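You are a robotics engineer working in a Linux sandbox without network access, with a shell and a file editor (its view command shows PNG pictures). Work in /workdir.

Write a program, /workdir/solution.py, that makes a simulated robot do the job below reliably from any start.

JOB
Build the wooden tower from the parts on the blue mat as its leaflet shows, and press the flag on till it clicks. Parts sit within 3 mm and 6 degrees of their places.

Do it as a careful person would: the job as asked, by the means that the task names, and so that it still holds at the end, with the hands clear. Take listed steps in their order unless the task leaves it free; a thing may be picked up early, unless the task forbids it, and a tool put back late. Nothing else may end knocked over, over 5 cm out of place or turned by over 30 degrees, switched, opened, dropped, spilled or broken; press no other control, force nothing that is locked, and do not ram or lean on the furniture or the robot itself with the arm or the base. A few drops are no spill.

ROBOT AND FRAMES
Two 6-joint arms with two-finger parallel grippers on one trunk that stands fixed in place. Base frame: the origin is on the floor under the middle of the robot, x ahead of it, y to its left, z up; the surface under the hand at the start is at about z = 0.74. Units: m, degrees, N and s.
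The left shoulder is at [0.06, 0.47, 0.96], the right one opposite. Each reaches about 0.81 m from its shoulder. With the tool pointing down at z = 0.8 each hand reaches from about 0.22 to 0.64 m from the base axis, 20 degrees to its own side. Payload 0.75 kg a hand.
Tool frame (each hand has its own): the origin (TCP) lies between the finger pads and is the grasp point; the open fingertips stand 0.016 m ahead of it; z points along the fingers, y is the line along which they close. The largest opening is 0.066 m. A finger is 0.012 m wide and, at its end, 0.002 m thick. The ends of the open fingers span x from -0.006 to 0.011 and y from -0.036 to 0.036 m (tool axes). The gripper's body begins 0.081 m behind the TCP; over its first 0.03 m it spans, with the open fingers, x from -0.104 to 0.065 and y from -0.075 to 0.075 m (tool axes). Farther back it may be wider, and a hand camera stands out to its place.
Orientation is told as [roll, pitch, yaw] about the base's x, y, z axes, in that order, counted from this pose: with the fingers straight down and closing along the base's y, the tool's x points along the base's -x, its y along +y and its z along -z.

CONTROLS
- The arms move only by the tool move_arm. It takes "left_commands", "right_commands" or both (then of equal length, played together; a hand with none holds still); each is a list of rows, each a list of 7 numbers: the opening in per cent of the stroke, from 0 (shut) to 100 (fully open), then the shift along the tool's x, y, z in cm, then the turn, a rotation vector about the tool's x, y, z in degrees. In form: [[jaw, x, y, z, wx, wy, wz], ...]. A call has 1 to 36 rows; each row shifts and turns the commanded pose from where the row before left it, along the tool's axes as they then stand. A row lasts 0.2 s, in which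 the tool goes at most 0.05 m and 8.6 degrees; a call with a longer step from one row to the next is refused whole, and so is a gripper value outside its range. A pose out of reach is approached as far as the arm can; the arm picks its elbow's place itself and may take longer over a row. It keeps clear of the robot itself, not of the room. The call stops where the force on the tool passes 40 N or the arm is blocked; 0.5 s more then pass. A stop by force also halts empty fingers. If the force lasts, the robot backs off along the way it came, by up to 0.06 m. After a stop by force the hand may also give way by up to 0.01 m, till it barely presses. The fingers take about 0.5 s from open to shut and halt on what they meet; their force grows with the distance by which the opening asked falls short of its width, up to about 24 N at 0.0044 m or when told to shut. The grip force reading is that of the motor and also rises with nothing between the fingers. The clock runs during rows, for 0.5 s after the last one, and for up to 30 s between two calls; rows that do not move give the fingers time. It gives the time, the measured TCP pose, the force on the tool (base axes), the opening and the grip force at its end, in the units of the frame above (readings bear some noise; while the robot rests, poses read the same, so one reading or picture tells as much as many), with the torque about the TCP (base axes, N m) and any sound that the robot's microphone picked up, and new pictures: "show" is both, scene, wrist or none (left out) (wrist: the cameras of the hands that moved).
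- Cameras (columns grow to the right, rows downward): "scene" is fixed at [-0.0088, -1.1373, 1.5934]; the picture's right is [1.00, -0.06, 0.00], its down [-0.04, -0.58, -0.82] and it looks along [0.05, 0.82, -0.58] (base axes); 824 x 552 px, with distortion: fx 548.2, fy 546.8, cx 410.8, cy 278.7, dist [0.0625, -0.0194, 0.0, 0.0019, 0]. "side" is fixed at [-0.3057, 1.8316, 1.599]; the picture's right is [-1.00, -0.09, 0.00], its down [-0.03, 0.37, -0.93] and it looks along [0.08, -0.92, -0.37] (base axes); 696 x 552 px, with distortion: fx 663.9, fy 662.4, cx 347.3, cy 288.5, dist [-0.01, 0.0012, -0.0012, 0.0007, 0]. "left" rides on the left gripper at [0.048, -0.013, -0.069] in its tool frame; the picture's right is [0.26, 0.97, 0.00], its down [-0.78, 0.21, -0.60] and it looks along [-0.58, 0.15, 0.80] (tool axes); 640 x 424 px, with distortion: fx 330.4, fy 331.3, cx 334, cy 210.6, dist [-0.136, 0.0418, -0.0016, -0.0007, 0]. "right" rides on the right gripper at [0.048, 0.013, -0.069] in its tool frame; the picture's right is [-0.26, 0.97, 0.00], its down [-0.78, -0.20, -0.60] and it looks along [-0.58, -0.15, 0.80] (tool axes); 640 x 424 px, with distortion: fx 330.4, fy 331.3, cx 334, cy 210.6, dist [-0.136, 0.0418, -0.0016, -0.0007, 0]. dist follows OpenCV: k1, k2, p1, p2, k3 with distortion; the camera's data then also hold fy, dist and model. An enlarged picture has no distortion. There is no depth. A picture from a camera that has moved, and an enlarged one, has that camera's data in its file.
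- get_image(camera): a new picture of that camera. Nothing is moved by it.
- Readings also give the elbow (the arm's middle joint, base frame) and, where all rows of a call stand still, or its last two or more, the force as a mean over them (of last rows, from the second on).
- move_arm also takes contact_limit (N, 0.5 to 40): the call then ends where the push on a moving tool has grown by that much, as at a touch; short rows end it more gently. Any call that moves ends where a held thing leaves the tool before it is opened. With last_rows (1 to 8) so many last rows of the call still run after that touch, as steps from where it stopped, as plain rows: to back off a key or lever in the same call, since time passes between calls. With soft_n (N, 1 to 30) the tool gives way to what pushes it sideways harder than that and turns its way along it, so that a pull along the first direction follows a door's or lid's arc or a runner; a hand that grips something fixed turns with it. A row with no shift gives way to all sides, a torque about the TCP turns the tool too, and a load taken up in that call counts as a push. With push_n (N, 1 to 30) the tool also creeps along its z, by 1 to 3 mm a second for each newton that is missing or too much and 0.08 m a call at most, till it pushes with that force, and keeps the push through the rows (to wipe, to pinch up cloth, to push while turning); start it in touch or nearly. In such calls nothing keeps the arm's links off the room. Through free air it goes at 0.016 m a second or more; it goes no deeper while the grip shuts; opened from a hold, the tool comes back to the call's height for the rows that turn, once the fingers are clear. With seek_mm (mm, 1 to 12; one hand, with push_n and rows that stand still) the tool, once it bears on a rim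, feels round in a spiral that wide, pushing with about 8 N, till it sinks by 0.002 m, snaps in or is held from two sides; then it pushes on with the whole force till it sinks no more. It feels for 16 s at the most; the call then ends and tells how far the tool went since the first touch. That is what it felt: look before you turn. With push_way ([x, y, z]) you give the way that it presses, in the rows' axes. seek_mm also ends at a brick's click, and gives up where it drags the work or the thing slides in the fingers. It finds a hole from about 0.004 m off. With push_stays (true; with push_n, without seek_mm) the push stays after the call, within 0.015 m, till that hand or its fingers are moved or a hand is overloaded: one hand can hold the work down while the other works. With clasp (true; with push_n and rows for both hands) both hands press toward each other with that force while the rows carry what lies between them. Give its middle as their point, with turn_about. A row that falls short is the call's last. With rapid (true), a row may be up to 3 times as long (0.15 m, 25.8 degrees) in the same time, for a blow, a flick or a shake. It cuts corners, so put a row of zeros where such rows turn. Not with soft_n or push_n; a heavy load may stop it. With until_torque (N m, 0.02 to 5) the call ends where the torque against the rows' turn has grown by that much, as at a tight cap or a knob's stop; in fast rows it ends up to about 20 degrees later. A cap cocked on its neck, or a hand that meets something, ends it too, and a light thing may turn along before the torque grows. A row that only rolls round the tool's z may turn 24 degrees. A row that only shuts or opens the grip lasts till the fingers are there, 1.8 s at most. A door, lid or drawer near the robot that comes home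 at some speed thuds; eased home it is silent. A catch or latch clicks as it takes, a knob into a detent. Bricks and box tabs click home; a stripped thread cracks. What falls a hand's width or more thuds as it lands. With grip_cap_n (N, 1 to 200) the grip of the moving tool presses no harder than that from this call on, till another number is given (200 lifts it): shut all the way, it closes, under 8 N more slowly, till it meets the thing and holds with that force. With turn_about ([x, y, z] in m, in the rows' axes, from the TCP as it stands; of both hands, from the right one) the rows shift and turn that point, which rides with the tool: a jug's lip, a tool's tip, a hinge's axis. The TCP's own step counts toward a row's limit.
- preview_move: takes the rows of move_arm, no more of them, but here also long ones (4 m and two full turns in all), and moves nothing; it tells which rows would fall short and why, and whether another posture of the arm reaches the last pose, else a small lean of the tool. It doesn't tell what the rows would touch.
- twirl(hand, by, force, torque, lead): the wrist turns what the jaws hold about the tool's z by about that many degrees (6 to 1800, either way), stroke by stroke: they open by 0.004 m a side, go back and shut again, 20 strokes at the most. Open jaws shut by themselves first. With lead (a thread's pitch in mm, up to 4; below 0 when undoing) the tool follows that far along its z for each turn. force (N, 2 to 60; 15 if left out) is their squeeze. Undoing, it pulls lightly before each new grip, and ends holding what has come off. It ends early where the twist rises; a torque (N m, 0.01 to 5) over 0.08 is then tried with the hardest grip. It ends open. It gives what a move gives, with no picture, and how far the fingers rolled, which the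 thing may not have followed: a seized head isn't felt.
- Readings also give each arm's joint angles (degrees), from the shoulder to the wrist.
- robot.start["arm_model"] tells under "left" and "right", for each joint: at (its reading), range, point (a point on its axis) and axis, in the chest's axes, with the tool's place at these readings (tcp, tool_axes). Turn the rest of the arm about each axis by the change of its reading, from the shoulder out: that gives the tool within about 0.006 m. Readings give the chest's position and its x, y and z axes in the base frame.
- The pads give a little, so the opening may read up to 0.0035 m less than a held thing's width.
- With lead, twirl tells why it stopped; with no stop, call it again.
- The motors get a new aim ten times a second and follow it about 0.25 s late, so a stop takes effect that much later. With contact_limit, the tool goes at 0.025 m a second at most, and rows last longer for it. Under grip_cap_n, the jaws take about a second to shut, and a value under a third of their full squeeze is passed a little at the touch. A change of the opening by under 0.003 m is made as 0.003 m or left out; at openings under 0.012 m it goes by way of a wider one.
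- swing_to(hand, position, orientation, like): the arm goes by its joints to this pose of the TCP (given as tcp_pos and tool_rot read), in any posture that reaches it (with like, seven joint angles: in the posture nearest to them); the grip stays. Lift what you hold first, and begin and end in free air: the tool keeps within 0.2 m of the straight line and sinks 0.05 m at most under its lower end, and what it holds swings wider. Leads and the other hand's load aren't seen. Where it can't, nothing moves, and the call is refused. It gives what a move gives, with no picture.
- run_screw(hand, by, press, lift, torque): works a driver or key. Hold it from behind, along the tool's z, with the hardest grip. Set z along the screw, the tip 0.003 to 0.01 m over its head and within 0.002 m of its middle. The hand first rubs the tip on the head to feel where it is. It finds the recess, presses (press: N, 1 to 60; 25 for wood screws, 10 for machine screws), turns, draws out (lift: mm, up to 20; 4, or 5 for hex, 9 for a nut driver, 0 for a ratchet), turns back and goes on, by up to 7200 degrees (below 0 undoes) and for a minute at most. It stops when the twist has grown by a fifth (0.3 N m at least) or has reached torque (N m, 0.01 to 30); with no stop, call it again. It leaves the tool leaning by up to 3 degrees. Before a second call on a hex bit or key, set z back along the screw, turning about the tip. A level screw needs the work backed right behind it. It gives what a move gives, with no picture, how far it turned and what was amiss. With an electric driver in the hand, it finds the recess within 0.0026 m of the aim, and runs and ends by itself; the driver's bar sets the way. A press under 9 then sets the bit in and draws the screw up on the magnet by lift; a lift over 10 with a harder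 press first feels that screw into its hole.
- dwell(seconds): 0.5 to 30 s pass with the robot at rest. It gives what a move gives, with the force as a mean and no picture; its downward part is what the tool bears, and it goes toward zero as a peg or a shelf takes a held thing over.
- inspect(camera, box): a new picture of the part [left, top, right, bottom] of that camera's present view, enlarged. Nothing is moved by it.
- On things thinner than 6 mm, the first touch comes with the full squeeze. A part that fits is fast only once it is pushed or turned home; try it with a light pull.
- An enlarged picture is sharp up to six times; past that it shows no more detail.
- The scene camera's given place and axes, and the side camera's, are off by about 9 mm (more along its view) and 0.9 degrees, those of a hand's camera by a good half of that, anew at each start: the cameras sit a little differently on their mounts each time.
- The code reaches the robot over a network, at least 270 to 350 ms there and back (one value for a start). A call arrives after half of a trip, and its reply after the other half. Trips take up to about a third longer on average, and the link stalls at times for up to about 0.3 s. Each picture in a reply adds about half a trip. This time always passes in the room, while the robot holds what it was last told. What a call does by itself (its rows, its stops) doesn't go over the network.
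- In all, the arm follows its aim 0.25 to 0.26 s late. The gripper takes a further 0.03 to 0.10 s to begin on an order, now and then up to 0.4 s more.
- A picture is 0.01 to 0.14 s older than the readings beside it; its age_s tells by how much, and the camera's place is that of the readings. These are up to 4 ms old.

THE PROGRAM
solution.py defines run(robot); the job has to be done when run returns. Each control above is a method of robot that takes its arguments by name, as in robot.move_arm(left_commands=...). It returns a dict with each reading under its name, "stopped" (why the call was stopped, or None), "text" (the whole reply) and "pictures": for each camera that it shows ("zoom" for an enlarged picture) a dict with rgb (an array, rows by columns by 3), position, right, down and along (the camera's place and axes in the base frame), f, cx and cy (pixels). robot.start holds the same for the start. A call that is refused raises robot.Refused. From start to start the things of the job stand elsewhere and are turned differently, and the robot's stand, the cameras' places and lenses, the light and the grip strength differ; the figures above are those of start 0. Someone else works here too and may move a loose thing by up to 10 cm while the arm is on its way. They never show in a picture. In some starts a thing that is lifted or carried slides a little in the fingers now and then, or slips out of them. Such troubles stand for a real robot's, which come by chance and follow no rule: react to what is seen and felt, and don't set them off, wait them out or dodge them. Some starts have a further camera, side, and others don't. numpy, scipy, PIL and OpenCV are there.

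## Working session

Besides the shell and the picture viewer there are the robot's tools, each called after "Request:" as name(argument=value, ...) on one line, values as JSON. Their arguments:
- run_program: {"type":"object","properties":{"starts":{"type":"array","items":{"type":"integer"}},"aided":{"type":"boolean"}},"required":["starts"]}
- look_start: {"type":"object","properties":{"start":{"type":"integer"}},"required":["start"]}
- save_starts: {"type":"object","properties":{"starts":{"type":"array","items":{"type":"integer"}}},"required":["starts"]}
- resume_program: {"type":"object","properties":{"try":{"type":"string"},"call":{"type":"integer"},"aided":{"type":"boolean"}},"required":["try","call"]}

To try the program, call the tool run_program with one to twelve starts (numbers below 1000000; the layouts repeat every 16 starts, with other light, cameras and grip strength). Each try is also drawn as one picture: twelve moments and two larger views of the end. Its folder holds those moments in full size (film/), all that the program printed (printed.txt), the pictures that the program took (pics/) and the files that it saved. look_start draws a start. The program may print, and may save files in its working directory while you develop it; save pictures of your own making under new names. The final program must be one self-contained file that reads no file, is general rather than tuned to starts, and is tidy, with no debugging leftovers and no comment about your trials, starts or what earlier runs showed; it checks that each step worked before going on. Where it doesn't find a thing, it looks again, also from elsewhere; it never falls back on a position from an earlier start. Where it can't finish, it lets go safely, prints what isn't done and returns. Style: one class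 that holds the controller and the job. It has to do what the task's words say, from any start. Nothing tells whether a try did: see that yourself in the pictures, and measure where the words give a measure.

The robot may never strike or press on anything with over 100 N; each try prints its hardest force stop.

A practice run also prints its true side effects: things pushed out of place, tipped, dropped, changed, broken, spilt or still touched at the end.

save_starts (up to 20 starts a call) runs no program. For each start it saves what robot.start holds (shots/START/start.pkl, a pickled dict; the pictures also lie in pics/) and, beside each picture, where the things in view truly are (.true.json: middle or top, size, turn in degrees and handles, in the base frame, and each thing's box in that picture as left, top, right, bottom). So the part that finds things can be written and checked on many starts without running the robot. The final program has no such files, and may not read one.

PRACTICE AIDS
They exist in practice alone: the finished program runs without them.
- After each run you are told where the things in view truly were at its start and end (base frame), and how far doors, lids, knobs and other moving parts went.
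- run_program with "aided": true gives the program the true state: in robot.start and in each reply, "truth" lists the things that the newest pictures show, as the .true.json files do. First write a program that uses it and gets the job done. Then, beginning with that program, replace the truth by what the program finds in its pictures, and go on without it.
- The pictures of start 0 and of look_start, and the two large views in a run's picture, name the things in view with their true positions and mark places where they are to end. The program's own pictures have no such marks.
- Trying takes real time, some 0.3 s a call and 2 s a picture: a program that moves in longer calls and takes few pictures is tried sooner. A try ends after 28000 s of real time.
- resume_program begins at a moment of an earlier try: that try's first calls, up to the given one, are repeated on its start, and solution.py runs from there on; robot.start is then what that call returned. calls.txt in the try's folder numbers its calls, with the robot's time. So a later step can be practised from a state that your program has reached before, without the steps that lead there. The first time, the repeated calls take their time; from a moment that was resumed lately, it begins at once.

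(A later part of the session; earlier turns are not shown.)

```bash
cd /workdir; cat src/d_plan.py src/e_ctrl.py
```

```text
# ---------------------------------------------------------------- grasps and free room

TABLE, NEAR_EDGE = 740.0, 235
TRUNK_FRONT, TRUNK_TOP = 180, 848
PAD = np.array([3.5, 0, 13])
STAND_OFF = 36
STOP_EFFORT = 5
MAP_CORNER, MAP_SIZE = np.array([100, -700]), np.array([800, 1400])
HAND_BOXES = [((-39, -79, -100), (30, 79, -69)), ((-42, -29, -132), (19, 29, -82)), ((-116, -28, -137), (-40, 28, -89)),
              ((37, -28, -94), (67, 28, -64)), ((-39, -39, -240), (39, 39, -130))]


def shell(low, high, spacing):
    """Points on the faces of a box."""
    points = grid(*(np.linspace(a, b, 2 + int((b - a) / spacing)) for a, b in zip(low, high)))
    return points[((points == low) | (points == high)).any(1)]


def skin(solid):
    """Points on the faces of a solid that is given by two rings of four corners."""
    u, v, w = grid(np.linspace(0, 1, 4), (0, 1), np.linspace(0, 1, 6)).T
    ring = np.c_[(1 - u) * (1 - v), u * (1 - v), u * v, (1 - u) * v]
    return np.c_[ring * (1 - w[:, None]), ring * w[:, None]] @ solid


FINGER_POINTS = np.concatenate([skin(solid) for shape in FINGERS.values() for solid in shape.solids])
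HAND_POINTS = np.concatenate([FINGER_POINTS] + [shell(*box, 16) for box in HAND_BOXES])
SPREADING = np.outer(np.repeat([-0.5, 0.5, 0], [len(FINGER_POINTS) // 2] * 2 + [len(HAND_POINTS) - len(FINGER_POINTS)]), Y)
FOREARM_POINTS = grid(np.arange(-280, 0, 14), (-33, 0, 33), (-33, 0, 33))


def hand_points(opening):
    return HAND_POINTS + np.multiply.outer(opening, SPREADING)


def arm_points(hand, q, carried):
    """Points on the forearm and points that ride with the tool, at the joint angles q."""
    _, wrist, tool = arm_poses(hand, q)
    return np.concatenate([apply(tool, carried), apply(wrist, FOREARM_POINTS)], -2)


def unblocked(shape, tools, square_on, widths, openings):
    """Those of the grasps whose open fingers get past the part itself."""
    openings, blocked = np.minimum(openings, FULL_OPENING), False
    fingers, corners = hand_points(openings)[:, :len(FINGER_POINTS)], shape.points[shape.kind != PRINTED][::3]
    for back in (0, 8, 18):
        blocked |= within(shape, apply(tools, fingers - back * Z), 1).any(1)
        for side, digit in FINGERS.items():
            at = tools @ pose(np.outer(side * openings / 2, Y) - back * Z)
            blocked |= within(digit, apply(inv(at), corners), 1).any(1)
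    free = ~blocked
    return Record(tools=tools[free], square_on=square_on[free], widths=widths[free], openings=openings[free])


def make_grasps(shape, pinches):
    """Tool poses in a part's axes. A pinch is a point, the line along which the fingers close, and the width there."""
    tools, widths = [], []
    about = spin(Y, np.arange(0, 360, 10) * DEG)[:, None] @ POINTING_DOWN @ spin(Z, np.array([0, np.pi])) @ pose(-PAD)
    lowest = apply(about, FINGER_POINTS[FINGER_POINTS[:, 2] > 15])[..., 2].min(-1)
    about = pose(np.multiply.outer((lowest[0, 0] - lowest).clip(0), Z)) @ about
    for point, line, width in pinches:
        frame = pose(point, Rotation.align_vectors([line], [Y])[0].as_rotvec())
        tools += list((shape.alike[:, None, None] @ frame @ about).reshape(-1, 4, 4))
        widths += [width] * (len(tools) - len(widths))
    keep = np.unique(np.round(tools, 3) + 0.0, axis=0, return_index=True)[1]
    tools, widths = np.array(tools)[keep], np.array(widths)[keep]
    return unblocked(shape, tools, tools, widths, widths + 10)


def twisted_grasps(name, at, degrees):
    """A resting part's grasps, twisted in six ways. The part turns square to the fingers as they shut."""
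    grasps, axes = GRASPS[name], np.array([X, Y, Z, -X, -Y, -Z])
    twists = degrees * np.c_[np.outer(axes[:, 2] == 0, Z / 6), DEG * axes]
    tools = inv(at) @ nudge((at @ grasps.tools)[:, None], twists, PAD).reshape(-1, 4, 4)
    square_on, widths = (np.repeat(values, len(axes), axis=0) for values in (grasps.tools, grasps.widths))
    return unblocked(SHAPES[name], tools, square_on, widths, widths + 12 + (widths + 20) * degrees * DEG / 2)


def leaning(point, lean, width):
    return [(point, np.r_[axis[:2] * np.cos(lean), -np.sin(lean)], width) for axis in (X, Y)]


def all_round(height, width, degrees):
    return [((0, 0, height), (np.cos(angle), np.sin(angle), 0), width) for angle in np.array(degrees) * DEG]


PINCHES = {
    "base": [((0, 70.7, 12), Y, 8.6), ((49, 70.2, 12), Y, 9.6), ((-49, 70.2, 12), Y, 9.6)],
    "large leg": leaning((8.7, 8.7, 42), 18 * DEG, 25),
    "arch": [((0, 0, 38), Y, 11.8), ((0, 0, 19), X, 54), ((21.7, 0, 19), X, 9.8), ((20, 0, 26), (0.92, 0, 0.39), 9.4)],
    "large deck": [((0, 31.5, 5.5), Y, 37)],
    "small leg": leaning((5, 5, 32), 15 * DEG, 16),
    "small deck": [((0, 0, 5.5), Y, 58)],
    "wide shaft": [((0, 0, 28), Y, 30)],
    "middle shaft": [((0, 0, 24), Y, 23)],
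    "narrow shaft": [((0, 0, 21), Y, 18)],
    "cabin": [((0, 0, 7.5), Y, 26)],
    "dome": all_round(7.5, 19, range(0, 90, 30)),
    "flag": all_round(6.5, 14, range(-80, 81, 20)),
}
GRASPS = {name: make_grasps(SHAPES[name], pinches) for name, pinches in PINCHES.items()}
PRESSES = make_grasps(SHAPES["flag"], all_round(17.5, 2, [90]))


def onward_rests(name, at):
    """How a part may be set down on its way: upright or, if it is not, as it lies."""
    return RESTS[name][:1] + [grounded(SHAPES[name], at)] * int(at[2, 2] < 0.9)


def level(t):
    """The upright pose on the table that is nearest to t."""
    return pose([*t[:2, 3], TABLE], heading(t) * Z)


def settled(t):
    """The level pose in place of one that is nearly so."""
    return level(t) if t[2, 2] > np.cos(4 * DEG) and abs(t[2, 3] - TABLE) < 6 else t


def sits(miss, depth):
    """Whether a part that is off its place by this offset is in a seat of that depth."""
    return (abs(miss) < [2.6, 2.6, depth / 2 + 0.7, 4 * DEG, 4 * DEG, 5 * DEG]).all()


def varied(costs, failures):
    """Costs with a scatter that grows with the number of failures, so that another way gets its turn."""
    return costs + min(failures, 8) * np.random.default_rng(failures).random(costs.shape)


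def cells(points):
    return tuple(np.moveaxis((points[..., :2] - MAP_CORNER).clip(0, MAP_SIZE - 1).astype(int), -1, 0))


def height_map(bodies, floor, margin):
    """The height of what stands on each square millimetre, with all bodies grown by the margin."""
    heights = np.full(MAP_SIZE, floor, "f4")
    heights[:TRUNK_FRONT - MAP_CORNER[0]] = TRUNK_TOP
    for shape, at in bodies:
        for solid, planes in zip(shape.solids, shape.planes @ inv(at)):
            rows, columns = (slice(max(c.min() - int(margin) - 1, 0), c.max() + int(margin) + 2) for c in cells(apply(at, solid)))
            patch = heights[rows, columns]
            x, y = np.indices(patch.shape)[..., None] + (MAP_CORNER + [rows.start, columns.start] + 0.5)[:, None, None, None]
            upward = planes[:, 2] > -1e-6
            levels = (margin - planes[:, 3] - x * planes[:, 0] - y * planes[:, 1]) / np.where(upward, planes[:, 2] + 2e-6, planes[:, 2])
            top = levels[..., upward].min(2)
            np.maximum(patch, top * (top > levels[..., ~upward].max(2)), out=patch)
    return heights


def intrusion(heights, points):
    """How far the deepest of a set of points lies under the heights."""
    return (heights[cells(points)] - points[..., 2]).max(-1)


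def on_table(view, mask):
    """A mask of a picture as a map of the table."""
    spots = grid(*(corner + np.arange(size) for corner, size in zip(MAP_CORNER, MAP_SIZE)), [TABLE])
    return cv2.remap(mask.astype(np.uint8), project(view, spots)[0].astype("f4").reshape(*MAP_SIZE, 2), None, cv2.INTER_NEAREST) > 0


def outline(points):
    """The map's cells in the convex hull of the points."""
    hull = cv2.convexHull(np.transpose(cells(points)[::-1]).astype(np.int32).copy())
    return cv2.fillConvexPoly(np.zeros(MAP_SIZE, np.uint8), hull, 1) > 0


def distance_from(taken):
    return cv2.distanceTransform((~taken).astype(np.uint8), cv2.DIST_L2, 5)


# ---------------------------------------------------------------- the controller and the job

FRICTION = np.array([0.29, 0.27, 0.21, 0.04, 0.06, 0.26]) * DEG
COMPLIANCE = np.array([0, 1, 1.1, 6, 1.8, 0]) * DEG / 100
STIFFNESS = np.array([200, 350, 430, 50, 120, 25]) * 1000.0
PARKED = np.array([0, -12, 100, 0, 92, 0]) * DEG
SIGHT_LINE = unit(np.array([0, -0.3, 1]))
MOST_ACTIONS, MOST_SETBACKS = 200, 25
HARDEST_PRESS = 31
HOLE_YAWS = [degrees * DEG for degrees in range(15, 90, 15)]
QUARTER_TURNS = spin(Z, np.arange(4) * np.pi / 2)

# The leaflet's steps: the part, its seats on the base, the parts that carry it, and how deep it engages.
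LEAFLET = [Record(name=name, seats=QUARTER_TURNS[:count] @ pose(seat), below=below, depth=depth) for name, count, seat, below, depth in (
    ("large leg", 4, (-49, -49, 8), "base", 6),
    ("arch", 4, (0, -60, 8), "base", 6),
    ("large deck", 1, (0, 0, 68), "large leg", 6),
    ("small leg", 4, (-27, -27, 75), "large deck", 5),
    ("small deck", 1, (0, 0, 121), "small leg", 6),
    ("wide shaft", 1, (0, 0, 128), "small deck", 5),
    ("middle shaft", 1, (0, 0, 170), "wide shaft", 8),
    ("narrow shaft", 1, (0, 0, 208), "middle shaft", 8),
    ("cabin", 1, (0, 0, 242), "narrow shaft", 8),
    ("dome", 1, (0, 0, 254), "cabin", 7),
    ("flag", 1, (0, 0, 271), "dome", 6))]

# Where the hands look over the table, and what they look for: groups of ways in which a part may lie,
# within what spread, and the least score that is believed.
WIDE_STATIONS = [(370, 135), (370, 355), (590, 355), (590, 135)]
CLOSE_STATIONS = [(x, y) for x, ys in ((310, (70, 240, 410)), (470, (430, 250, 70)), (650, (80, 250, 420))) for y in ys]
LAID_OUT = Record(rests=lambda name: [RESTS[name][1:3] if name == "flag" else RESTS[name][:1]],
                  spread=[2, 2, 2, 0.01, 0.01, 0.05], least=0.68)
FALLEN = Record(rests=lambda name: [[rest] for rest in RESTS[name]], spread=[2, 2, 2, 0.05, 0.05, 0.05], least=0.64)
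LEANING = Record(rests=lambda name: [[rest] + tipped(SHAPES[name], [rest], (20, 40), 6) for rest in RESTS[name]],
                 spread=[3, 3, 4, 0.12, 0.12, 0.12], least=0.6)


def sag(hand, q):
    """By how much the joints must be aimed beyond q to bear the arm's weight there."""
    frames = arm_poses(hand, q[..., None, :] + 1e-6 * np.eye(7, 6))
    energy = sum(share * frame[..., 2, 3] for share, frame in zip((0.17, 0.105, 0.065), frames))
    return COMPLIANCE * (energy[..., :6] - energy[..., 6:]) / 1e-6


def new_part(name):
    """A part has a pose while its place on the table is known, and a seat once it is in the tower."""
    return Record(name=name, shape=SHAPES[name], pose=None, seat=None, failures=0)


class TowerBuilder:
    """Every check that fails raises a RuntimeError; the job then goes on from what the cameras show."""

    def __init__(self, robot):
        self.robot = robot
        self.arms = {hand: Record(hand=hand, error=np.zeros(6), jaw=FULL_OPENING, held=None, parked=True) for hand in HANDS}
        self.base, self.parts = new_part("base"), [new_part(step.name) for step in LEAFLET for _ in step.seats]
        self.base.seat = np.eye(4)
        self.blue, self.clutter = np.zeros(MAP_SIZE, bool), np.full(MAP_SIZE, TABLE, "f4")
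        self.mat = self.site = self.lost_at = None
        self.base_lost = self.search_due = self.audit_due = self.clicked = False
        self.setbacks = 0
        self.note(robot.start)

    # ------------------------------------------------------------ what stands where

    def built(self):
        return [part for part in self.parts if part.seat is not None]

    def loose(self, but=None):
        return [part for part in self.parts if part.pose is not None and part is not but]

    def missing(self):
        return [part for part in self.parts if part.pose is None and part.seat is None
                and all(arm.held is not part for arm in self.arms.values())]

    def perched(self):
        """The loose parts that lie on the tower, the highest first."""
        back = inv(self.base.pose)
        parts = [part for part in self.loose() if abs(centre_of(part.shape, back @ part.pose)[:2]).max() < 75]
        return sorted(parts, key=lambda part: -part.pose[2, 3])

    def tower(self, but=None):
        parts = [self.base] + self.built() if self.base.pose is not None else []
        return [(part.shape, self.base.pose @ part.seat) for part in parts if part is not but]

    def bodies(self, but=None):
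        return self.tower(but) + [(part.shape, part.pose) for part in self.loose(but)]

    def lose(self, part, at):
        """Notes that a part, or the base, is no longer at this pose and has to be looked for."""
        if part is self.base:
            self.base_lost, self.site = True, None
        else:
            part.pose, self.lost_at, self.search_due = None, np.r_[at[:2, 3], TABLE], True

    def airspace(self):
        """The heights that a travelling hand keeps above."""
        return np.maximum(height_map(self.bodies(), TABLE, 18), self.clutter)

    # ------------------------------------------------------------ moving

    def note(self, reading):
        for hand, arm in self.arms.items():
            arm.q, arm.opening = read_joints(reading, hand), reading[hand + "_width"] * 1000
        flag_is_due = all(part.seat is not None for part in self.parts[:-1])
        self.clicked |= flag_is_due and any(word in reading.get("heard", "") for word in ("snap", "click"))
        self.reading = reading
        return reading

    def tool(self, arm):
        """Where the tool truly is."""
        return forward(arm.hand, arm.q + arm.error)

    def joints(self, arm, tool):
        """The readings at which the tool truly has this pose."""
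        return backward(arm.hand, tool) - arm.error

    def reachable(self, arm, tools):
        """Like joints, for poses that the tool is about to take."""
        q = self.joints(arm, tools)
        if joint_room(q).min() < -5 * DEG:
            raise RuntimeError(f"the {arm.hand} hand cannot reach that far")
        return q

    def anchor(self, arm):
        """Makes the commanded pose, from which all rows count, a known one: the present pose, or one close by."""
        for share in (0, 0.02, 0.05, 0.12):
            arm.aim = self.aims(arm, arm.q, 0) + share * (PARKED - arm.q)
            arm.command, like = forward(arm.hand, arm.aim), list(self.reading[arm.hand + "_joint angles"])
            turn = Rotation.from_rotvec(rotvec(arm.command @ POINTING_DOWN)).as_euler("xyz", degrees=True)
            with contextlib.suppress(self.robot.Refused):
                return self.note(self.robot.swing_to(hand=arm.hand, position=(arm.command[:3, 3] / 1000).tolist(),
                                                     orientation=turn.tolist(), like=like))
        raise LookupError(f"the {arm.hand} arm is stuck")

    def play(self, arm, rows):
        """Plays rows of move_arm. Returns the reason if they were not carried out as given."""
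        try:
            reading = self.note(self.robot.move_arm(**{arm.hand + "_commands": rows.tolist()}))
        except self.robot.Refused as refusal:
            return f"refused: {refusal}"
        return reading["stopped"] or ("a pose is out of reach" if "out of reach" in reading["text"] else None)

    @staticmethod
    def rows_to(arm, aim):
        """Rows that lead the commanded pose to these joint angles. Each makes up for the rounding of the last."""
        way = offset(arm.command, forward(arm.hand, aim))
        count = int(np.ceil(max(np.linalg.norm(way[:3]) / 45, np.linalg.norm(way[3:]) / (8 * DEG), 1)))
        for target in forward(arm.hand, np.linspace(arm.aim, aim, count + 1)[1:]):
            step = inv(arm.command) @ target
            shift, turn = (step[:3, 3] / 10).round(2), (rotvec(step) / DEG).round(2)
            arm.command = arm.command @ pose(10 * shift, turn * DEG)
            yield np.r_[np.clip(100 * arm.jaw / FULL_OPENING, 0, 100), shift, turn]
        arm.aim = aim

    def send(self, arm, aims):
        """Leads the commanded pose through these joint angles, and makes sure that all went well."""
        rows = np.array([row for aim in aims for row in self.rows_to(arm, aim)])
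        for some in np.array_split(rows, -(-len(rows) // 36)):
            if stopped := self.play(arm, some):
                break
        if arm.held and arm.opening < 3:
            self.lose(arm.held, self.tool(arm))
            stopped, arm.held = f"the {arm.held.name} has slipped out", None
        if stopped:
            self.anchor(arm)
            raise RuntimeError(stopped)

    @staticmethod
    def aims(arm, q, way):
        """What to command for these readings: beyond them by the sag, and by the friction of joints going that way."""
        weight = sag(arm.hand, q)
        return q + weight + (FRICTION + 0.38 * abs(weight)) * way

    def follow(self, arm, path):
        """Moves through these readings."""
        path = np.r_[[arm.q], path]
        way = np.sign(np.diff(path, axis=0)) * (np.ptp(path, axis=0) > 0.03 * DEG)
        aims = self.aims(arm, path, np.r_[0.8 * way[:1], way])
        self.send(arm, np.r_[aims, aims[-1:]])

    def carried(self, arm):
        """Points on the hand and on what it holds, in the tool's axes."""
        points = hand_points(max(arm.jaw, arm.opening))
        return np.r_[points, apply(arm.in_hand, arm.held.shape.corners)] if arm.held else points

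    def ascent(self, arm, q):
        """Readings that take the tool straight up from q, 20 mm a step. It tilts where it must to stay in reach."""
        path, start, weight = [q], forward(arm.hand, q + arm.error), np.array([1, 1, 1, 25, 25, 25])
        low, high = np.minimum(JOINT_LOW, q), np.maximum(JOINT_HIGH, q)
        for height in np.repeat(np.arange(20, 440, 20), 2):
            miss = offset(forward(arm.hand, q + arm.error), pose(height * Z) @ start)
            slope = np.r_[jacobian(arm.hand, q + arm.error) * weight[:, None], 3 * np.eye(6)]
            q = q + lsq_linear(slope, np.r_[miss * weight, np.zeros(6)], (low - q, high - q), "bvls").x
            path.append(q)
        return np.array(path[::2])

    def travel(self, arm, tool, alone=True):
        """Takes the tool to a pose: straight up, over all that stands in the way, and straight down."""
        def deepest(heights, path):
            path = np.r_[path, (path[1:] + path[:-1]) / 2]
            return intrusion(heights, arm_points(arm.hand, path + arm.error, self.carried(arm))).max()

        for other in self.arms.values():
            if alone and other is not arm and not other.parked:
                self.park(other)
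        ascents = [self.ascent(arm, q) for q in (arm.q, self.reachable(arm, tool))]
        levels, heights, routes = np.array([self.tool(arm)[2, 3], tool[2, 3]]), self.airspace(), []
        for top in levels.min() + np.arange(0, 420, 20):
            up, down = (ascent[:1 + max(0, round((top - level) / 20))] for ascent, level in zip(ascents, levels))
            length = np.linalg.norm(offset(*forward(arm.hand, np.array([up[-1], down[-1]])))[:3])
            share = np.linspace(0, 1, 3 + int(max(length / 30, abs(down[-1] - up[-1]).max() / (6 * DEG))))
            across = up[-1] + np.outer(share - 0.1 * np.sin(2 * np.pi * share), down[-1] - up[-1])
            routes.append((deepest(heights, across), up, across, down[::-1]))
            if routes[-1][0] < 0:
                break
        _, up, across, down = min(routes, key=lambda route: route[0])
        if deepest(height_map(self.bodies(), 0, -2), np.r_[across[1:], down]) > 0:
            raise RuntimeError("the way is blocked")
        arm.parked = False
        self.follow(arm, np.r_[up[1:], across[int(len(up) == 1):], down[int(len(down) == 1):]])

    def stroke(self, arm, tool, pace=10.0):
        """Moves the tool along a straight line, by pace in each row."""
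        start = self.tool(arm)
        step = offset(start, tool)
        count = int(np.ceil(max(np.linalg.norm(step[:3]) / pace, np.linalg.norm(step[3:]) / (5 * DEG), 1)))
        self.follow(arm, self.reachable(arm, nudge(start, np.outer(np.arange(1, count + 1) / count, step))))

    def settle(self, arm, tool, point, tolerance):
        """Strokes to a pose till a point of the tool is there within the tolerances. Returns by how much it is not."""
        beyond = np.zeros(6)
        for k in range(5):
            self.stroke(arm, nudge(tool, beyond, point), 6)
            miss = offset(self.tool(arm), tool, point)
            if (abs(miss) < np.r_[tolerance, [1.2 * DEG] * 3]).all():
                break
            beyond[:3] += 0.5 * (k > 0) * miss[:3].clip(-1.5, 1.5)
        return np.linalg.norm(miss[:3])

    def grip(self, arm, opening):
        arm.jaw = min(opening, FULL_OPENING)
        self.send(arm, [arm.aim] * 2)

    def park(self, arm):
        self.travel(arm, forward(arm.hand, PARKED), alone=False)
        arm.parked = True
```

```bash
cd /workdir; cat src/f_look.py src/g_find.py
```

```text
    # ------------------------------------------------------------ looking

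    def view(self, arm, picture):
        tool = self.tool(arm)
        return make_view(picture, tool @ arm.mount, fingers_at(tool, arm.opening))

    def snapshot(self, arm):
        return self.robot.get_image(camera=arm.hand)["pictures"][arm.hand]

    def enlarge(self, arm, box):
        return self.view(arm, self.robot.inspect(camera=arm.hand, box=[round(v) for v in box])["pictures"]["zoom"])

    def zoom(self, arm, points, margin):
        """An enlarged view that holds the points and a margin round them."""
        lens = self.robot.start["pictures"][arm.hand]
        size, local = np.array(lens["rgb"].shape[1::-1]), apply(inv(self.tool(arm) @ arm.mount), points)
        rays = np.concatenate([(local[:, :2] + side * margin) / local[:, 2:].clip(20) for side in (-1, 1)]).clip(-1.1, 1.1)
        bend = np.polyval([*lens["dist"][1::-1], 1], (rays ** 2).sum(1, keepdims=True))
        pixels = (rays * bend * lens["f"] + [lens["cx"], lens["cy"]]).clip(0, size)
        half = size / 2 * max(*np.ptp(pixels, axis=0) / size, 1 / 6)
        middle = np.clip((pixels.min(0) + pixels.max(0)) / 2, half, size - half)
        return self.enlarge(arm, np.r_[middle - half, middle + half])

    def face(self, arm, target, distance, yaw=0, tilt=0):
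        """Turns the camera to the target, with the tool as near to the wished yaw and tilt as can be.

        Tells whether there was a free place in reach for that.
        """
        yaws, tilts, sides = grid(np.arange(-90, 91, 15), np.arange(-20, 46, 5), np.arange(-30, 31, 10)).T * DEG
        ahead = apply(arm.mount, distance * SIGHT_LINE[None])[0]
        tools = pose(target) @ spin(Z, yaws) @ spin(Y, -tilts) @ spin(X, sides) @ POINTING_DOWN @ pose(-ahead)
        miss = rotvec(tools @ inv(spin(Z, yaw) @ spin(Y, -tilt) @ POINTING_DOWN))
        tools = tools[varied(np.linalg.norm(miss * [20, 20, 8], axis=1), self.setbacks).argsort()]
        arm.jaw, heights, joints = FULL_OPENING, self.airspace(), self.joints(arm, tools)
        for tool, q, slack in zip(tools, joints, joint_room(joints)):
            if slack > 4 * DEG and intrusion(heights, arm_points(arm.hand, q + arm.error, self.carried(arm))) < 0:
                self.travel(arm, tool)
                return True
        return False

    # ------------------------------------------------------------ calibrating

    def find_mount(self, arm, pictures):
        """Finds where the camera sits on the hand, from the fingers in its pictures."""
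        given, camera = self.robot.start["pictures"][arm.hand], np.eye(4)
        camera[:3] = np.c_[given["right"], given["down"], given["along"], np.array(given["position"]) * 1000]
        mount = inv(read_tool(self.robot.start, arm.hand)) @ pose(camera[:3, 3], rotvec(camera))
        view = make_view({**given, "rgb": np.mean([picture["rgb"] for picture in pictures], 0, "f4")}, mount)
        (far, far_at), (near, near_at) = fingers_at(np.eye(4), arm.opening)
        spread, attached = [5, 3.5, 5] + [0.4 * DEG] * 3, [(far, inv(near_at) @ far_at)]
        found = search(view, near, near_at, spread, attached=attached, tries=6)
        found = fit(view, near, near_at, spread, start=found.pose, attached=attached)
        arm.mount = near_at @ inv(found.pose) @ mount
        arm.lens = make_view(given, arm.mount)

    def first_sight(self, arm):
        """Finds the camera's mount, and the base, which may seem askew to an arm that is not calibrated."""
        shape, pictures = SHAPES["base"], [self.robot.start["pictures"][arm.hand]]
        self.find_mount(arm, pictures)
        for x, y, yaw in ((540, -30, 0), (540, 0, 0.5), (560, 120, 0), (560, -160, 0), (420, 0, -0.5)):
            target = np.array([x, y, TABLE])
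            self.face(arm, target, 440, yaw)
            pictures.append(self.snapshot(arm))
            if len(pictures) > 2:
                self.find_mount(arm, pictures)
                view = self.view(arm, pictures[-1])
                fits = [fit(view, shape, at, [20, 20, 20, 0.08, 0.08, 0.1], (5, 4, 3, 2, 1.5, 1, 1))
                        for at in candidates(view, shape, RESTS["base"][:1], target, 280, lambda spots: TABLE, 8)]
                found = max(fits, key=lambda f: f.score * (f.seen > 0.4))
                if found.score > 0.5:
                    return found
        raise RuntimeError("the base is nowhere to be seen")

    def adjust(self, sightings):
        """Finds the joint offsets, and the base's place, that best explain all sightings. Returns the misfit."""
        shape, start = SHAPES["base"], level(sightings[0].base)

        def unpack(x):
            return dict(zip(HANDS, x[:12].reshape(2, 6) * DEG)), start @ pose(x[12:15], x[15] * DEG * Z)

        def misses(x):
            errors, base = unpack(x)
            return np.r_[np.ravel([s.weight @ offset(base, forward(s.hand, s.q + errors[s.hand]) @ s.seen, shape.centre)
                                   for s in sightings]), x / ([1, 1, 1, 3, 1.5, 3] * 2 + [99, 99, 0.7, 99])]

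        result = least_squares(misses, np.zeros(16), loss="soft_l1", f_scale=2)
        errors, self.base.pose = unpack(result.x)
        for hand, arm in self.arms.items():
            arm.error = errors[hand]
        return result.cost / len(sightings)

    def calibrate(self):
        """Looks at the base from several sides with each hand, to learn how far the joint readings are off."""
        shape, sightings, misfit = SHAPES["base"], [], 0
        for arm, side in zip(self.arms.values(), (1, -1)):
            found = self.first_sight(arm)
            if sightings:
                found.pose = min(found.pose @ shape.alike, key=lambda at: abs(heading(at @ inv(self.base.pose))))
            for k, (distance, yaw, tilt) in enumerate([(0, 0, 0), (330, -45, 10), (250, -70, 25), (250, 0, 5), (280, 30, 25), (260, -40, -10)]):
                if k:
                    if not self.face(arm, self.base.pose[:3, 3], distance, side * yaw * DEG, tilt * DEG):
                        continue
                    view = self.zoom(arm, apply(self.base.pose, shape.corners), 12)
                    found = search(view, shape, self.base.pose, [6, 6, 4, 0.015, 0.015, 0.03])
                    found = fit(view, shape, found.pose, [6, 6, 6, 0.03, 0.03, 0.03])
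                if found.score > 0.5:
                    doubt = np.linalg.inv(found.information) + np.diag([0.7] * 3 + [0.2 * DEG] * 3) ** 2
                    sightings.append(Record(hand=arm.hand, q=arm.q, base=found.pose, seen=inv(self.tool(arm)) @ found.pose,
                                            weight=np.linalg.inv(np.linalg.cholesky(doubt))))
                    misfit = self.adjust(sightings)
        if misfit > 6 or min(sum(s.hand == hand for s in sightings) for hand in HANDS) < 4:
            raise RuntimeError("the sightings of the base do not agree")


    # ------------------------------------------------------------ finding the parts

    @staticmethod
    def keep_yaw(part, before, after):
        """The dome's yaw does not show from above, so a new sighting leaves it as it was."""
        return after @ spin(Z, heading(inv(after) @ before)) if part.name == "dome" else after

    def close_look(self, arm, part, at, spread):
        """Fits a part near a pose, in an enlarged picture of that place."""
        view = self.zoom(arm, apply(at, part.shape.corners), 15)
        found = search(view, part.shape, at, spread, self.bodies(part))
        found.pose = self.keep_yaw(part, at, found.pose)
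        return found

    def check(self, arm, part, spread):
        """Makes sure that a loose part, or the base, is still there, and sees exactly where."""
        found = self.close_look(arm, part, part.pose, spread)
        if found.score < 0.55:
            self.lose(part, part.pose)
            raise RuntimeError(f"the {part.name} is not where it was")
        part.pose = found.pose

    def check_held(self, arm, view=None):
        """Measures how the held part sits between the fingers, in which it may have slid. Tells whether that worked."""
        shape, tool = arm.held.shape, self.tool(arm)
        view = moved(view or self.zoom(arm, apply(tool @ arm.in_hand, shape.corners), 12), inv(tool))
        found = refit(view, shape, arm.in_hand, [0.8, 1, 0.8, 0.025, 0.012, 0.025], [4, 1, 4, 0.03, 0.15, 0.03],
                      [(body, inv(tool) @ at) for body, at in self.tower(arm.held)], 0.77)
        if found.score > 0.5:
            arm.in_hand = self.keep_yaw(arm.held, arm.in_hand, found.pose)
        return found.score > 0.5

    def review(self, arm, view):
        """Takes for missing whatever part should show in the view but is no longer there."""
        for part in self.loose():
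            found = fit(view, part.shape, part.pose, [2, 2, 2, 0.02, 0.02, 0.05], cover=self.bodies(part))
            if found.seen > 0.7 and found.score < 0.55:
                found = self.close_look(arm, part, part.pose, [3, 3, 2, 0.02, 0.02, 0.05])
                part.pose = found.pose if found.score > 0.55 else None

    def identify(self, arm, target, reach, disorder):
        """Looks round the target for the missing parts, and keeps those that bear a closer look."""
        view = self.enlarge(arm, [174, 0, 494, 212])
        self.review(arm, view)
        view.cover += self.bodies()
        self.blue |= on_table(view, view.rgb[..., 2] > 1.22 * view.rgb[..., 0])
        levels = cv2.dilate(height_map([body for body in self.tower() if body[0].radius > 70], TABLE, 0), np.ones((21, 21)))
        names, guesses, spread = {part.name for part in self.missing()}, [], np.array(disorder.spread)
        for name, shape, rests in [(name, SHAPES[name], rests) for name in sorted(names) for rests in disorder.rests(name)]:
            for at in candidates(view, shape, rests, target, reach, lambda spots: levels[cells(spots)], 6 + 12 // len(names)):
                found = fit(view, shape, at, 1.5 * spread, (2.5, 2, 1.4, 1))
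                if found.score > 0.48 and found.seen > 0.55 and found.pose[0, 3] > NEAR_EDGE and wooden(view, shape, found.pose):
                    guesses.append(Record(name=name, shape=shape, centre=centre_of(shape, found.pose), **vars(found)))
        guesses.sort(key=lambda guess: -guess.score - guess.shape.radius / 300)
        while guesses := [guess for guess in guesses if any(part.name == guess.name for part in self.missing())
                          and not any(overlap(guess, part) for part in self.loose())]:
            view = self.zoom(arm, apply(guesses[0].pose, guesses[0].shape.corners), 15)
            near = np.array([np.linalg.norm(guess.centre - guesses[0].centre) < 20 for guess in guesses])
            fits = [(guess.name, search(view, guess.shape, guess.pose, spread, self.bodies()))
                    for guess in itertools.compress(guesses, near)]
            name, found = max(fits, key=lambda entry: entry[1].score * (entry[1].seen > 0.55))
            if found.score > disorder.least and found.seen > 0.55:
                next(part for part in self.missing() if part.name == name).pose = found.pose
            guesses = list(itertools.compress(guesses, ~near))

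    def survey(self, stations, distance, yaw, disorder):
        """Each hand looks over its side of the table from these stations, as long as parts are missing."""
        for arm, side in zip(self.arms.values(), (1, -1)):
            for x, y in stations:
                target = np.array([x, side * y, TABLE])
                if (self.missing() or stations is WIDE_STATIONS) and self.face(arm, target, distance, side * yaw, 0.1):
                    self.identify(arm, target, 0.65 * distance, disorder)

    def nearest_arm(self, point):
        return min(self.arms.values(), key=lambda arm: np.linalg.norm(point - SHOULDER[arm.hand]))

    def look_round(self, target, disorder):
        """Looks for the missing parts near a target, from up to three sides."""
        arm = self.nearest_arm(target)
        for yaw, tilt in ((0, 0.1), (-1, 0.3), (1, 0.3)):
            if self.missing() and self.face(arm, target, 380, yaw, tilt):
                self.identify(arm, target, 150, disorder)

    def find_missing(self, thorough=False):
        """Looks for the missing parts near the place where one was lost, and then over the whole table."""
        self.search_due = False
        for disorder, yaws in ((FALLEN, (0.3, -0.7)), (LEANING, (-0.3,)))[:1 + thorough]:
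            if self.lost_at is not None:
                self.look_round(self.lost_at, disorder)
            for yaw in yaws:
                self.survey(CLOSE_STATIONS, 380, yaw, disorder)

    def find_base(self):
        """Finds the base again, with all that stands on it, after it has been moved."""
        before, shape = self.base.pose, self.base.shape
        arm, middle = self.nearest_arm(before[:3, 3]), before[:3, 3]
        for yaw in (0, -0.8, 0.8):
            if self.face(arm, middle, 450, yaw, 0.15):
                view = self.view(arm, self.snapshot(arm))
                fits = [fit(view, shape, at, [5, 5, 2, 0.01, 0.01, 0.1], (3, 2, 1.5, 1, 1),
                            cover=[(part.shape, at @ part.seat) for part in self.built()])
                        for at in [before] + candidates(view, shape, RESTS["base"][:1], middle, 150, lambda spots: TABLE, 8)]
                found = max(fits, key=lambda f: f.score * (f.seen > 0.25))
                if found.score > 0.5:
                    self.base.pose = level(min(found.pose @ QUARTER_TURNS, key=lambda at: abs(heading(at @ inv(before)))))
                    self.base_lost = False
                    return
        raise RuntimeError("the base is nowhere to be seen")

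    # ------------------------------------------------------------ checking the tower

    def examine(self, arm, parts):
        """Fits each of these parts of the tower in one picture, in the tower's own axes."""
        seats, back = [(part.shape, part.seat) for part in self.built()], inv(self.base.pose)
        view = self.zoom(arm, np.concatenate([apply(self.base.pose @ part.seat, part.shape.corners) for part in parts]), 10)
        view.cover += [(part.shape, part.pose) for part in self.loose()]
        tower = search(view, self.base.shape, self.base.pose, [3, 3, 2, 0.004, 0.004, 0.015], attached=seats)
        view = moved(view, inv(tower.pose))
        return [refit(view, part.shape, part.seat, [0.6, 0.6, 0.6, 0.015, 0.015, 0.02], [3, 3, 3, 0.1, 0.1, 0.1],
                      [(shape, back @ at) for shape, at in self.tower(part)], 0.7) for part in parts]

    def find_faults(self, parts):
        """Looks at parts of the tower from the side, and from more sides while any seems amiss.

        Returns those that are, each with its pose, or with None if it is gone.
        """
        middle = np.mean([centre_of(part.shape, self.base.pose @ part.seat) for part in parts], 0)
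        votes, poses = np.zeros(len(parts)), [None] * len(parts)
        for yaw, tilt in ((-0.9, 0.45), (-0.2, 0.3), (-1.4, 0.3)):
            for arm, side in zip(self.arms.values(), (1, -1)):
                fits = self.examine(arm, parts) if self.face(arm, middle, 310, side * yaw, tilt) else []
                for k, (part, found) in enumerate(zip(parts, fits)):
                    miss = offset(part.seat, found.pose, part.shape.centre)
                    good = found.score > 0.5 and sits(miss, 5) and np.linalg.norm(miss[:3]) < 1.7
                    votes[k] += (found.seen > 0.25) * found.seen * (1 if good else -1)
                    if found.score > 0.6 and found.seen > 0.4 and not good:
                        poses[k] = self.base.pose @ found.pose
            if votes.min() >= 0:
                break
        return [(part, at) for part, at, vote in zip(parts, poses, votes) if vote < -0.6]

    def audit(self):
        """Checks the whole tower. What does not sit in its seat, and all above it, counts as loose again.

        Too little of the dome shows under the flag, so the flag stands for both.
        """
        showing = [part for part in self.built() if part.name != "dome" or self.parts[-1].seat is None]
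        lower, upper = ([part for part in showing if (part.seat[2, 3] > 125) == high] for high in (False, True))
        faults = self.find_faults([self.base] + lower) + (self.find_faults(upper) if upper else [])
        if any(part is self.base for part, _ in faults):
            self.lose(self.base, None)
            raise RuntimeError("the tower is not where it was")
        self.audit_due, lowest = False, min((part.seat[2, 3] for part, _ in faults), default=np.inf)
        for part in self.built():
            if part.seat[2, 3] > lowest:
                part.pose, part.seat = self.base.pose @ part.seat, None
        for part, at in faults:
            print(f"Not in its seat: {part.name}")
            part.pose, part.seat = at, None
            if at is None:
                self.lose(part, self.base.pose)
```

```bash
cd /workdir; cat src/h_plan.py; sed -n 1,150p src/i_job.py
```

```text
    # ------------------------------------------------------------ planning

    def map_mat(self):
        """Outlines the mat. Off it, and away from the parts, other things may stand: the farther, the taller."""
        _, labels, sizes, _ = cv2.connectedComponentsWithStats(self.blue.astype(np.uint8))
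        mat = np.argwhere(labels == 1 + sizes[1:, cv2.CC_STAT_AREA].argmax()) + MAP_CORNER
        self.mat, x = outline(mat), MAP_CORNER[0] + np.arange(MAP_SIZE[0])[:, None]
        away = distance_from(self.mat | (height_map(self.bodies(), 0, 15) > 0) | (x < mat[:, 0].min()))
        self.clutter = (TABLE + np.minimum(1.3 * away, np.where(x > mat[:, 0].max(), 250, 130))).astype("f4")

    def room(self, but, margin):
        """Height maps of what the hand must keep off by the margin, and of what it had better keep off."""
        loose, tower = [(part.shape, part.pose) for part in self.loose(but)], self.tower(but)
        return Record(hard=np.maximum(height_map(loose, TABLE + margin - 1, margin + 1.5), height_map(tower, 0, margin)),
                      soft=height_map(loose + tower, TABLE, 8))

    def effort(self, room, tools, openings):
        """How awkward these tool poses are for either arm; infinite where they are out of reach or blocked."""
        costs, tilt = np.full((2, len(tools)), np.inf), np.arccos(np.clip(-tools[:, 2, 2], -1, 1))
        wrists = tools[:, :3, 3] - HAND_LENGTH * tools[:, :3, 2]
        for cost, arm in zip(costs, self.arms.values()):
            able = np.flatnonzero((tilt < 65 * DEG) & (np.linalg.norm(wrists - SHOULDER[arm.hand], axis=1) < 605))
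            if not len(able):
                continue
            q = self.joints(arm, np.array([tools[able], tools[able] @ pose(-STAND_OFF * Z), pose(40 * Z) @ tools[able]]))
            slack = joint_room(q).min(0)
            able, q, slack = (values[slack > 0.5 * DEG] for values in (able, q[0], slack))
            if not len(able):
                continue
            points = arm_points(arm.hand, q + arm.error, hand_points(openings[able]))
            depth = np.max([intrusion(room.hard, points - back * tools[able, None, :3, 2]) for back in (0, 12, 24, 36)], 0)
            nearness = intrusion(room.soft, points).clip(0, 10) / 5 + intrusion(self.clutter, points).clip(0) / 12
            cost[able] = np.where(depth > 0, np.inf, (tilt[able] / (30 * DEG)) ** 2 + 8 * DEG / slack + nearness)
        return costs

    def stops(self, part, rests, reserved=False):
        """Places on the mat, well clear of all else, for a part in each of these resting poses."""
        span = max(span_of(part.shape, rest) for rest in rests)
        clear = distance_from((height_map(self.bodies(part), 0, 0) > 0) | reserved) - span
        spots = grid(np.arange(280, 640, 10), np.arange(-450, 451, 10), [TABLE])
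        spots = spots[(distance_from(~self.mat)[cells(spots)] > 15) & (clear[cells(spots)] > 10)]
        merit = clear[cells(spots)].clip(0, 25) - abs(spots[:, 0] - 340) / 15 - abs(abs(spots[:, 1]) - 150) / 40
        chosen = []
        for spot in spots[np.argsort(-merit)]:
            if len(chosen) < 12 and all(np.linalg.norm(spot - other) > 45 for other in chosen):
                chosen.append(spot)
        turns = spin(Z, np.arange(0, 360, 20) * DEG)
        return np.array([pose(spot) @ turns @ rest for spot in chosen for rest in rests]).reshape(-1, 4, 4)

    def corridor(self, site):
        """What the base sweeps on its way to a site, and the loose parts that stand in it."""
        way = nudge(self.base.pose, np.outer(np.linspace(0, 1, 5), offset(self.base.pose, site)))
        swept = distance_from(outline(apply(way, square(150, 0)).reshape(-1, 3))) < 12
        return swept, [part for part in self.loose() if swept[cells(apply(part.pose, part.shape.points))].any()]

    def choose_site(self):
        """A place for the tower where both hands reach all seats, with few parts in the way."""
        yaw = np.round(heading(self.base.pose) / (np.pi / 2)) * np.pi / 2
        sites = pose(grid((355, 370, 385, 400, 415), (-20, 0, 20, 40, 60), [TABLE]), yaw * Z)
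        return min(sites, key=lambda site: len(self.corridor(site)[1]) + site[0, 3] / 25 + abs(site[1, 3] - 20) / 40)

    def plan(self, parts, goals, grasps, may_stop=False, yaws=()):
        """The first carry of the easiest way for one of the parts to one of the goals, by way of stops where need be.

        The way has to serve also with the goals turned by any of the yaws. Returns None if there is no way.
        """
        def costs(room, poses, tools):
            return np.array([self.effort(room, at @ tools, grasps.openings) for at in poses]).reshape(-1, 2, len(tools))

        best, least = None, np.inf
        for with_stops in (False, True)[:1 + may_stop]:
            for part in parts:
                room, sunk = self.room(part, 2), max(0, TABLE - apply(part.pose, part.shape.corners)[:, 2].min())
                start = varied(costs(room, [pose(sunk * Z) @ part.pose], grasps.tools), part.failures)
                if start.min() + with_stops * STOP_EFFORT >= least:
                    continue
                stops = self.stops(part, onward_rests(part.name, part.pose)) if with_stops else []
                to_go = finish = costs(room, goals, grasps.square_on)
                for yaw in yaws:
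                    to_go = finish = np.maximum(finish, costs(room, goals @ spin(Z, yaw), grasps.square_on).min(0))
                pause = costs(room, stops, grasps.square_on)
                for _ in range(2):
                    onward = (pause + to_go.min(0, initial=np.inf)).min((1, 2), keepdims=True) + STOP_EFFORT
                    to_go = np.r_[finish, pause + onward]
                total = start + to_go
                if total.min(initial=np.inf) < least:
                    least, (target, hand, k) = total.min(), np.unravel_index(total.argmin(), total.shape)
                    best = Record(part=part, arm=self.arms[HANDS[hand]], grasp=grasps.tools[k], square_on=grasps.square_on[k],
                                  width=grasps.widths[k], opening=grasps.openings[k], effort=least,
                                  goal=[*goals, *stops][target], last=target < len(goals))
            if least < STOP_EFFORT + 2:
                break
        return best

    def makeshifts(self, part):
        """Plans that help on: to let a part tip upright, to lay it on its side, or to fetch it with a twisted grasp."""
        up, grasps = part.pose[2, 2], GRASPS[part.name]
        choices = [tipped(part.shape, [np.eye(4)], [degrees], 4) for degrees in (20, 45, 70) if up < 0.9]
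        for rests in [[rest] for rest in RESTS[part.name] if up < -0.9 and abs(rest[2, 2]) < 0.5] + choices:
            yield self.plan([part], self.stops(part, rests), grasps, may_stop=True)
        goals = self.stops(part, onward_rests(part.name, part.pose)[-1:])
        if self.plan([part], goals, grasps) is None:
            for degrees in (8, 16, 24, 32):
                yield self.plan([part], goals, twisted_grasps(part.name, part.pose, degrees))

    def plan_carry(self, parts, goals, yaws=()):
        """Like plan, with a makeshift where there is no proper way. Failing that, the parts are looked for anew."""
        grasps = GRASPS[parts[0].name]
        best = yaws and self.plan(parts, goals, grasps, True, yaws) or self.plan(parts, goals, grasps, True)
        if best:
            return best
        for makeshift in filter(None, itertools.chain(*map(self.makeshifts, parts))):
            makeshift.last = False
            return makeshift
        for part in parts:
            part.failures += 1
            self.lose(part, part.pose)
        raise (RuntimeError if parts[0].failures < 5 else LookupError)(f"there is no way to carry the {parts[0].name}")

    def handiest(self, arm, goals):
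        """The index of the goal at which the held part is most easily put down, or None if all are barred."""
        costs = self.effort(self.room(arm.held, -1), goals @ inv(arm.in_hand), np.full(len(goals), arm.opening + 10))
        costs = varied(costs[HANDS.index(arm.hand)], arm.held.failures)
        return costs.argmin() if np.isfinite(costs).any() else None

    # ------------------------------------------------------------ handling a part

    def pick(self, plan):
        """Closes the fingers on a part."""
        arm, part, grasp, planned = plan.arm, plan.part, plan.grasp, plan.part.pose
        arm.jaw, stand_off = plan.opening, grasp @ pose(-STAND_OFF * Z)
        part.failures += 1
        self.anchor(arm)
        self.travel(arm, part.pose @ stand_off)
        for _ in range(3):
            before = part.pose = settled(part.pose)
            self.check(arm, part, [3, 3, 2, 0.012, 0.012, 0.05] if before[2, 2] > 0.999 else [3, 3, 2, 0.04, 0.04, 0.05])
            if (abs(offset(planned, part.pose)) > [12, 12, 12, 0.2, 0.2, 0.2]).any():
                raise RuntimeError(f"the {part.name} has moved")
            if (abs(offset(before, part.pose, apply(grasp, PAD[None])[0])) < [3, 3, 3, 0.06, 0.06, 0.06]).all():
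                break
            self.stroke(arm, part.pose @ stand_off)
        self.stroke(arm, part.pose @ grasp @ pose(-12 * Z))
        self.settle(arm, part.pose @ grasp, PAD, [1.3, 1.3, 1.3])
        arm.in_hand = inv(self.tool(arm)) @ part.pose @ grasp @ inv(plan.square_on)
        self.grip(arm, 0)
        if not plan.width - 4 < arm.opening < plan.opening - 5:
            self.grip(arm, plan.opening)
            self.stroke(arm, part.pose @ stand_off)
            raise RuntimeError(f"the fingers have missed the {part.name}")
        arm.held, arm.taken_from, part.pose = part, part.pose, part.pose if part is self.base else None
        part.failures -= 1

    def let_go(self, arm, spare=11):
        arm.held = None
        self.grip(arm, arm.opening + spare)
        self.stroke(arm, self.tool(arm) @ pose(-STAND_OFF * Z))

    def release(self, arm):
        """Lets go, and looks at how the part has come to rest."""
        part = arm.held
        part.pose = self.tool(arm) @ arm.in_hand
        self.let_go(arm)
        self.check(arm, part, [2, 2, 2, 0.03, 0.03, 0.03])

    def set_down(self, arm, goal):
        """Puts the held part on the table."""
        self.travel(arm, pose(25 * Z) @ goal @ inv(arm.in_hand))
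        self.check_held(arm)
        self.stroke(arm, pose(10 * Z) @ goal @ inv(arm.in_hand))
        self.stroke(arm, pose(-2 * Z) @ goal @ inv(arm.in_hand), 4)
        if (self.tool(arm) @ arm.in_hand - goal)[2, 3] > 6:
            raise RuntimeError(f"the {arm.held.name} does not come down on the table")
        self.release(arm)

    def slide_base(self):
        """Pinches the base's rim and slides it to the site. Where no pinch gets it there, it stays."""
        plan = self.plan([self.base], [self.site], GRASPS["base"])
        if plan is None:
            self.site = self.base.pose
            return
        self.pick(plan)
        height = (self.tool(plan.arm) @ plan.arm.in_hand)[2, 3] - TABLE + 1
        self.stroke(plan.arm, pose(height * Z) @ self.site @ inv(plan.arm.in_hand), 6)
        self.release(plan.arm)

    def find_hole(self, arm):
        """Shows the dome's underside to the other hand's camera, to learn how its square hole is turned."""
        def best(mover, tools, merit):
            slack = joint_room(self.joints(mover, tools))
            costs = np.where(slack > 2 * DEG, -10 * (merit + slack.clip(None, 15 * DEG)), np.inf)
            return tools[varied(costs, arm.held.failures).argmin()]

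        other = next(other for other in self.arms.values() if other is not arm)
        side, shape, twists = np.sign(SHOULDER[other.hand][1]), arm.held.shape, np.arange(0, 360, 15)
        spot = np.array([self.base.pose[0, 3] + 110, 0, TABLE + 370])
        swing, roll, twist = grid(np.arange(-30, 31, 15), np.arange(60, 101, 10), twists).T * DEG
        tools = pose(spot) @ spin(Z, swing) @ spin(X, side * roll) @ spin(Z, twist) @ inv(arm.in_hand)
        self.travel(arm, best(arm, tools, 0.3 * roll.clip(None, 90 * DEG) - 0.1 * abs(swing)))
        dome, ahead = self.tool(arm) @ arm.in_hand, apply(other.mount, 200 * SIGHT_LINE[None])[0]
        swing, pitch, twist = grid(np.arange(-45, 46, 15), np.arange(40, 101, 10), twists).T * DEG
        tools = pose(dome[:3, 3]) @ spin(Z, swing) @ spin(X, -side * pitch) @ spin(Z, twist) @ POINTING_DOWN @ pose(-ahead)
        other.jaw = FULL_OPENING
        self.travel(other, best(other, tools, unit(dome[:3, 3] - (tools @ other.mount)[:, :3, 3]) @ dome[:3, 2]), alone=False)
        view = self.zoom(other, apply(dome, shape.corners), 22)
        fingers = [(digit, inv(dome) @ at) for digit, at in fingers_at(self.tool(arm), arm.opening)]
        found = search(view, shape, dome, [6, 6, 6, 0.02, 0.02, 0.02], attached=fingers)
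        cover = [(digit, found.pose @ at) for digit, at in fingers]
        fits = [fit(view, shape, found.pose @ spin(Z, yaw), [4, 4, 4, 0.1, 0.1, 0.1], (4, 3, 2, 1.4, 1, 1), cover=cover)
                for yaw in np.arange(-45, 45, 15) * DEG]
        hole = max(fits, key=lambda f: f.score)
        self.park(other)
        if hole.score < 0.5:
            raise RuntimeError("the dome's hole does not show")
        arm.in_hand = arm.in_hand @ spin(Z, heading(inv(dome) @ hole.pose))

    def way_in(self, step, seat, height):
        """The shift from a seat to this height over its rim. An arch comes in from outside, past the leaning legs."""
        outward = self.base.pose[:3, :3] @ unit(seat[:3, 3] * [1, 1, 0]) * (step.name == "arch")
        return pose((step.depth + height) * Z + 0.9 * (height - 4) * outward)

    def vantage(self, arm, hover, support):
        """A pose near the hover from which the camera sees past the held part onto its support."""
        shifts = np.r_[[0 * Z], [spin(Z, turn)[:3, 0] * reach for reach in (25, 50, 90) for turn in np.arange(0, 360, 45) * DEG]]
        tools, heights, merits = pose(shifts) @ hover, height_map(self.bodies(), TABLE, 7), []
        for tool, shift in zip(tools, shifts):
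            way = pose(np.outer((0.35, 0.7, 1), shift)) @ hover
            clear = joint_room(self.joints(arm, tool)) > 2 * DEG and intrusion(heights, apply(way, self.carried(arm))).max() < 0
            cover = fingers_at(tool, arm.opening) + [(arm.held.shape, tool @ arm.in_hand)]
            seen = len(edge_points(moved(arm.lens, tool), support, cover).points) if clear or not shift.any() else 0
            merits.append(np.log(seen + 0.1) - np.linalg.norm(shift) / 80)
        return tools[np.argmax(merits)]

    def sight(self, arm, step, seat):
        """Looks at the held part and its support in one picture. Returns the pose that the part is to have."""
        seats = [(part.shape, part.seat) for part in self.built()]
        below = [(part.shape, part.seat) for part in self.built() if part.name == step.below] or [(self.base.shape, np.eye(4))]
        support = [(shape, self.base.pose @ at) for shape, at in below]
        hover = self.way_in(step, seat, 20) @ self.base.pose @ seat @ inv(arm.in_hand)
        self.travel(arm, self.vantage(arm, hover, support))
        held = (arm.held.shape, self.tool(arm) @ arm.in_hand)
        view = self.zoom(arm, np.concatenate([apply(at, shape.corners) for shape, at in support + [held]]), 10)
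        if not self.check_held(arm, view):
            raise RuntimeError(f"the {arm.held.name} is not as it was in the fingers")
        cover = [(arm.held.shape, self.tool(arm) @ arm.in_hand)] + [(part.shape, part.pose) for part in self.loose()]
        tower = search(view, self.base.shape, self.base.pose, [3, 3, 2, 0.004, 0.004, 0.015], cover, seats)
        (shape, first), guess = below[0], tower.pose @ below[0][1]
        cover += [(s, tower.pose @ at) for s, at in [(self.base.shape, np.eye(4))] + seats if s is not shape]
        found = search(view, shape, guess, [1.2, 1.2, 0.5, 0.005, 0.005, 0.02], cover, [(s, inv(first) @ at) for s, at in below[1:]])
        if min(tower.score, found.score) < 0.5:
            self.lose(self.base, None)
            raise RuntimeError("the tower is not where it was")
        self.base.pose = level(tower.pose)
        goal = self.base.pose @ seat
        goal[:3, 3] = (found.pose @ inv(first) @ seat)[:3, 3]
        return goal

    def insert(self, arm, step, goal):
        """Lowers the held part into its seat, circling where it meets the rim. Tells whether it went in."""
        def tool(place):
            return goal @ pose(place) @ inv(arm.in_hand)

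        def place():
            return (inv(goal) @ self.tool(arm) @ arm.in_hand)[:3, 3]

        def goes_in(slack):
            if place()[2] < depth - 1.8:
                self.stroke(arm, tool(-3 * Z), 3)
            return place()[2] < min(slack, depth / 2) or self.clicked

        depth, turns, middle = step.depth, np.arange(16) * np.pi / 4, np.zeros(3)
        for height, pace in ((20, 15), (11, 10)):
            self.stroke(arm, self.way_in(step, arm.seat, height) @ tool(0 * Z), pace)
        for radius, push, slack in ((1.2, 2.5, 1.5), (1.7, 1.5, 1.9), (2.2, 2.5, 2.3), (2.8, 1, 2.7), (1.7, 3.5, 3.1)):
```

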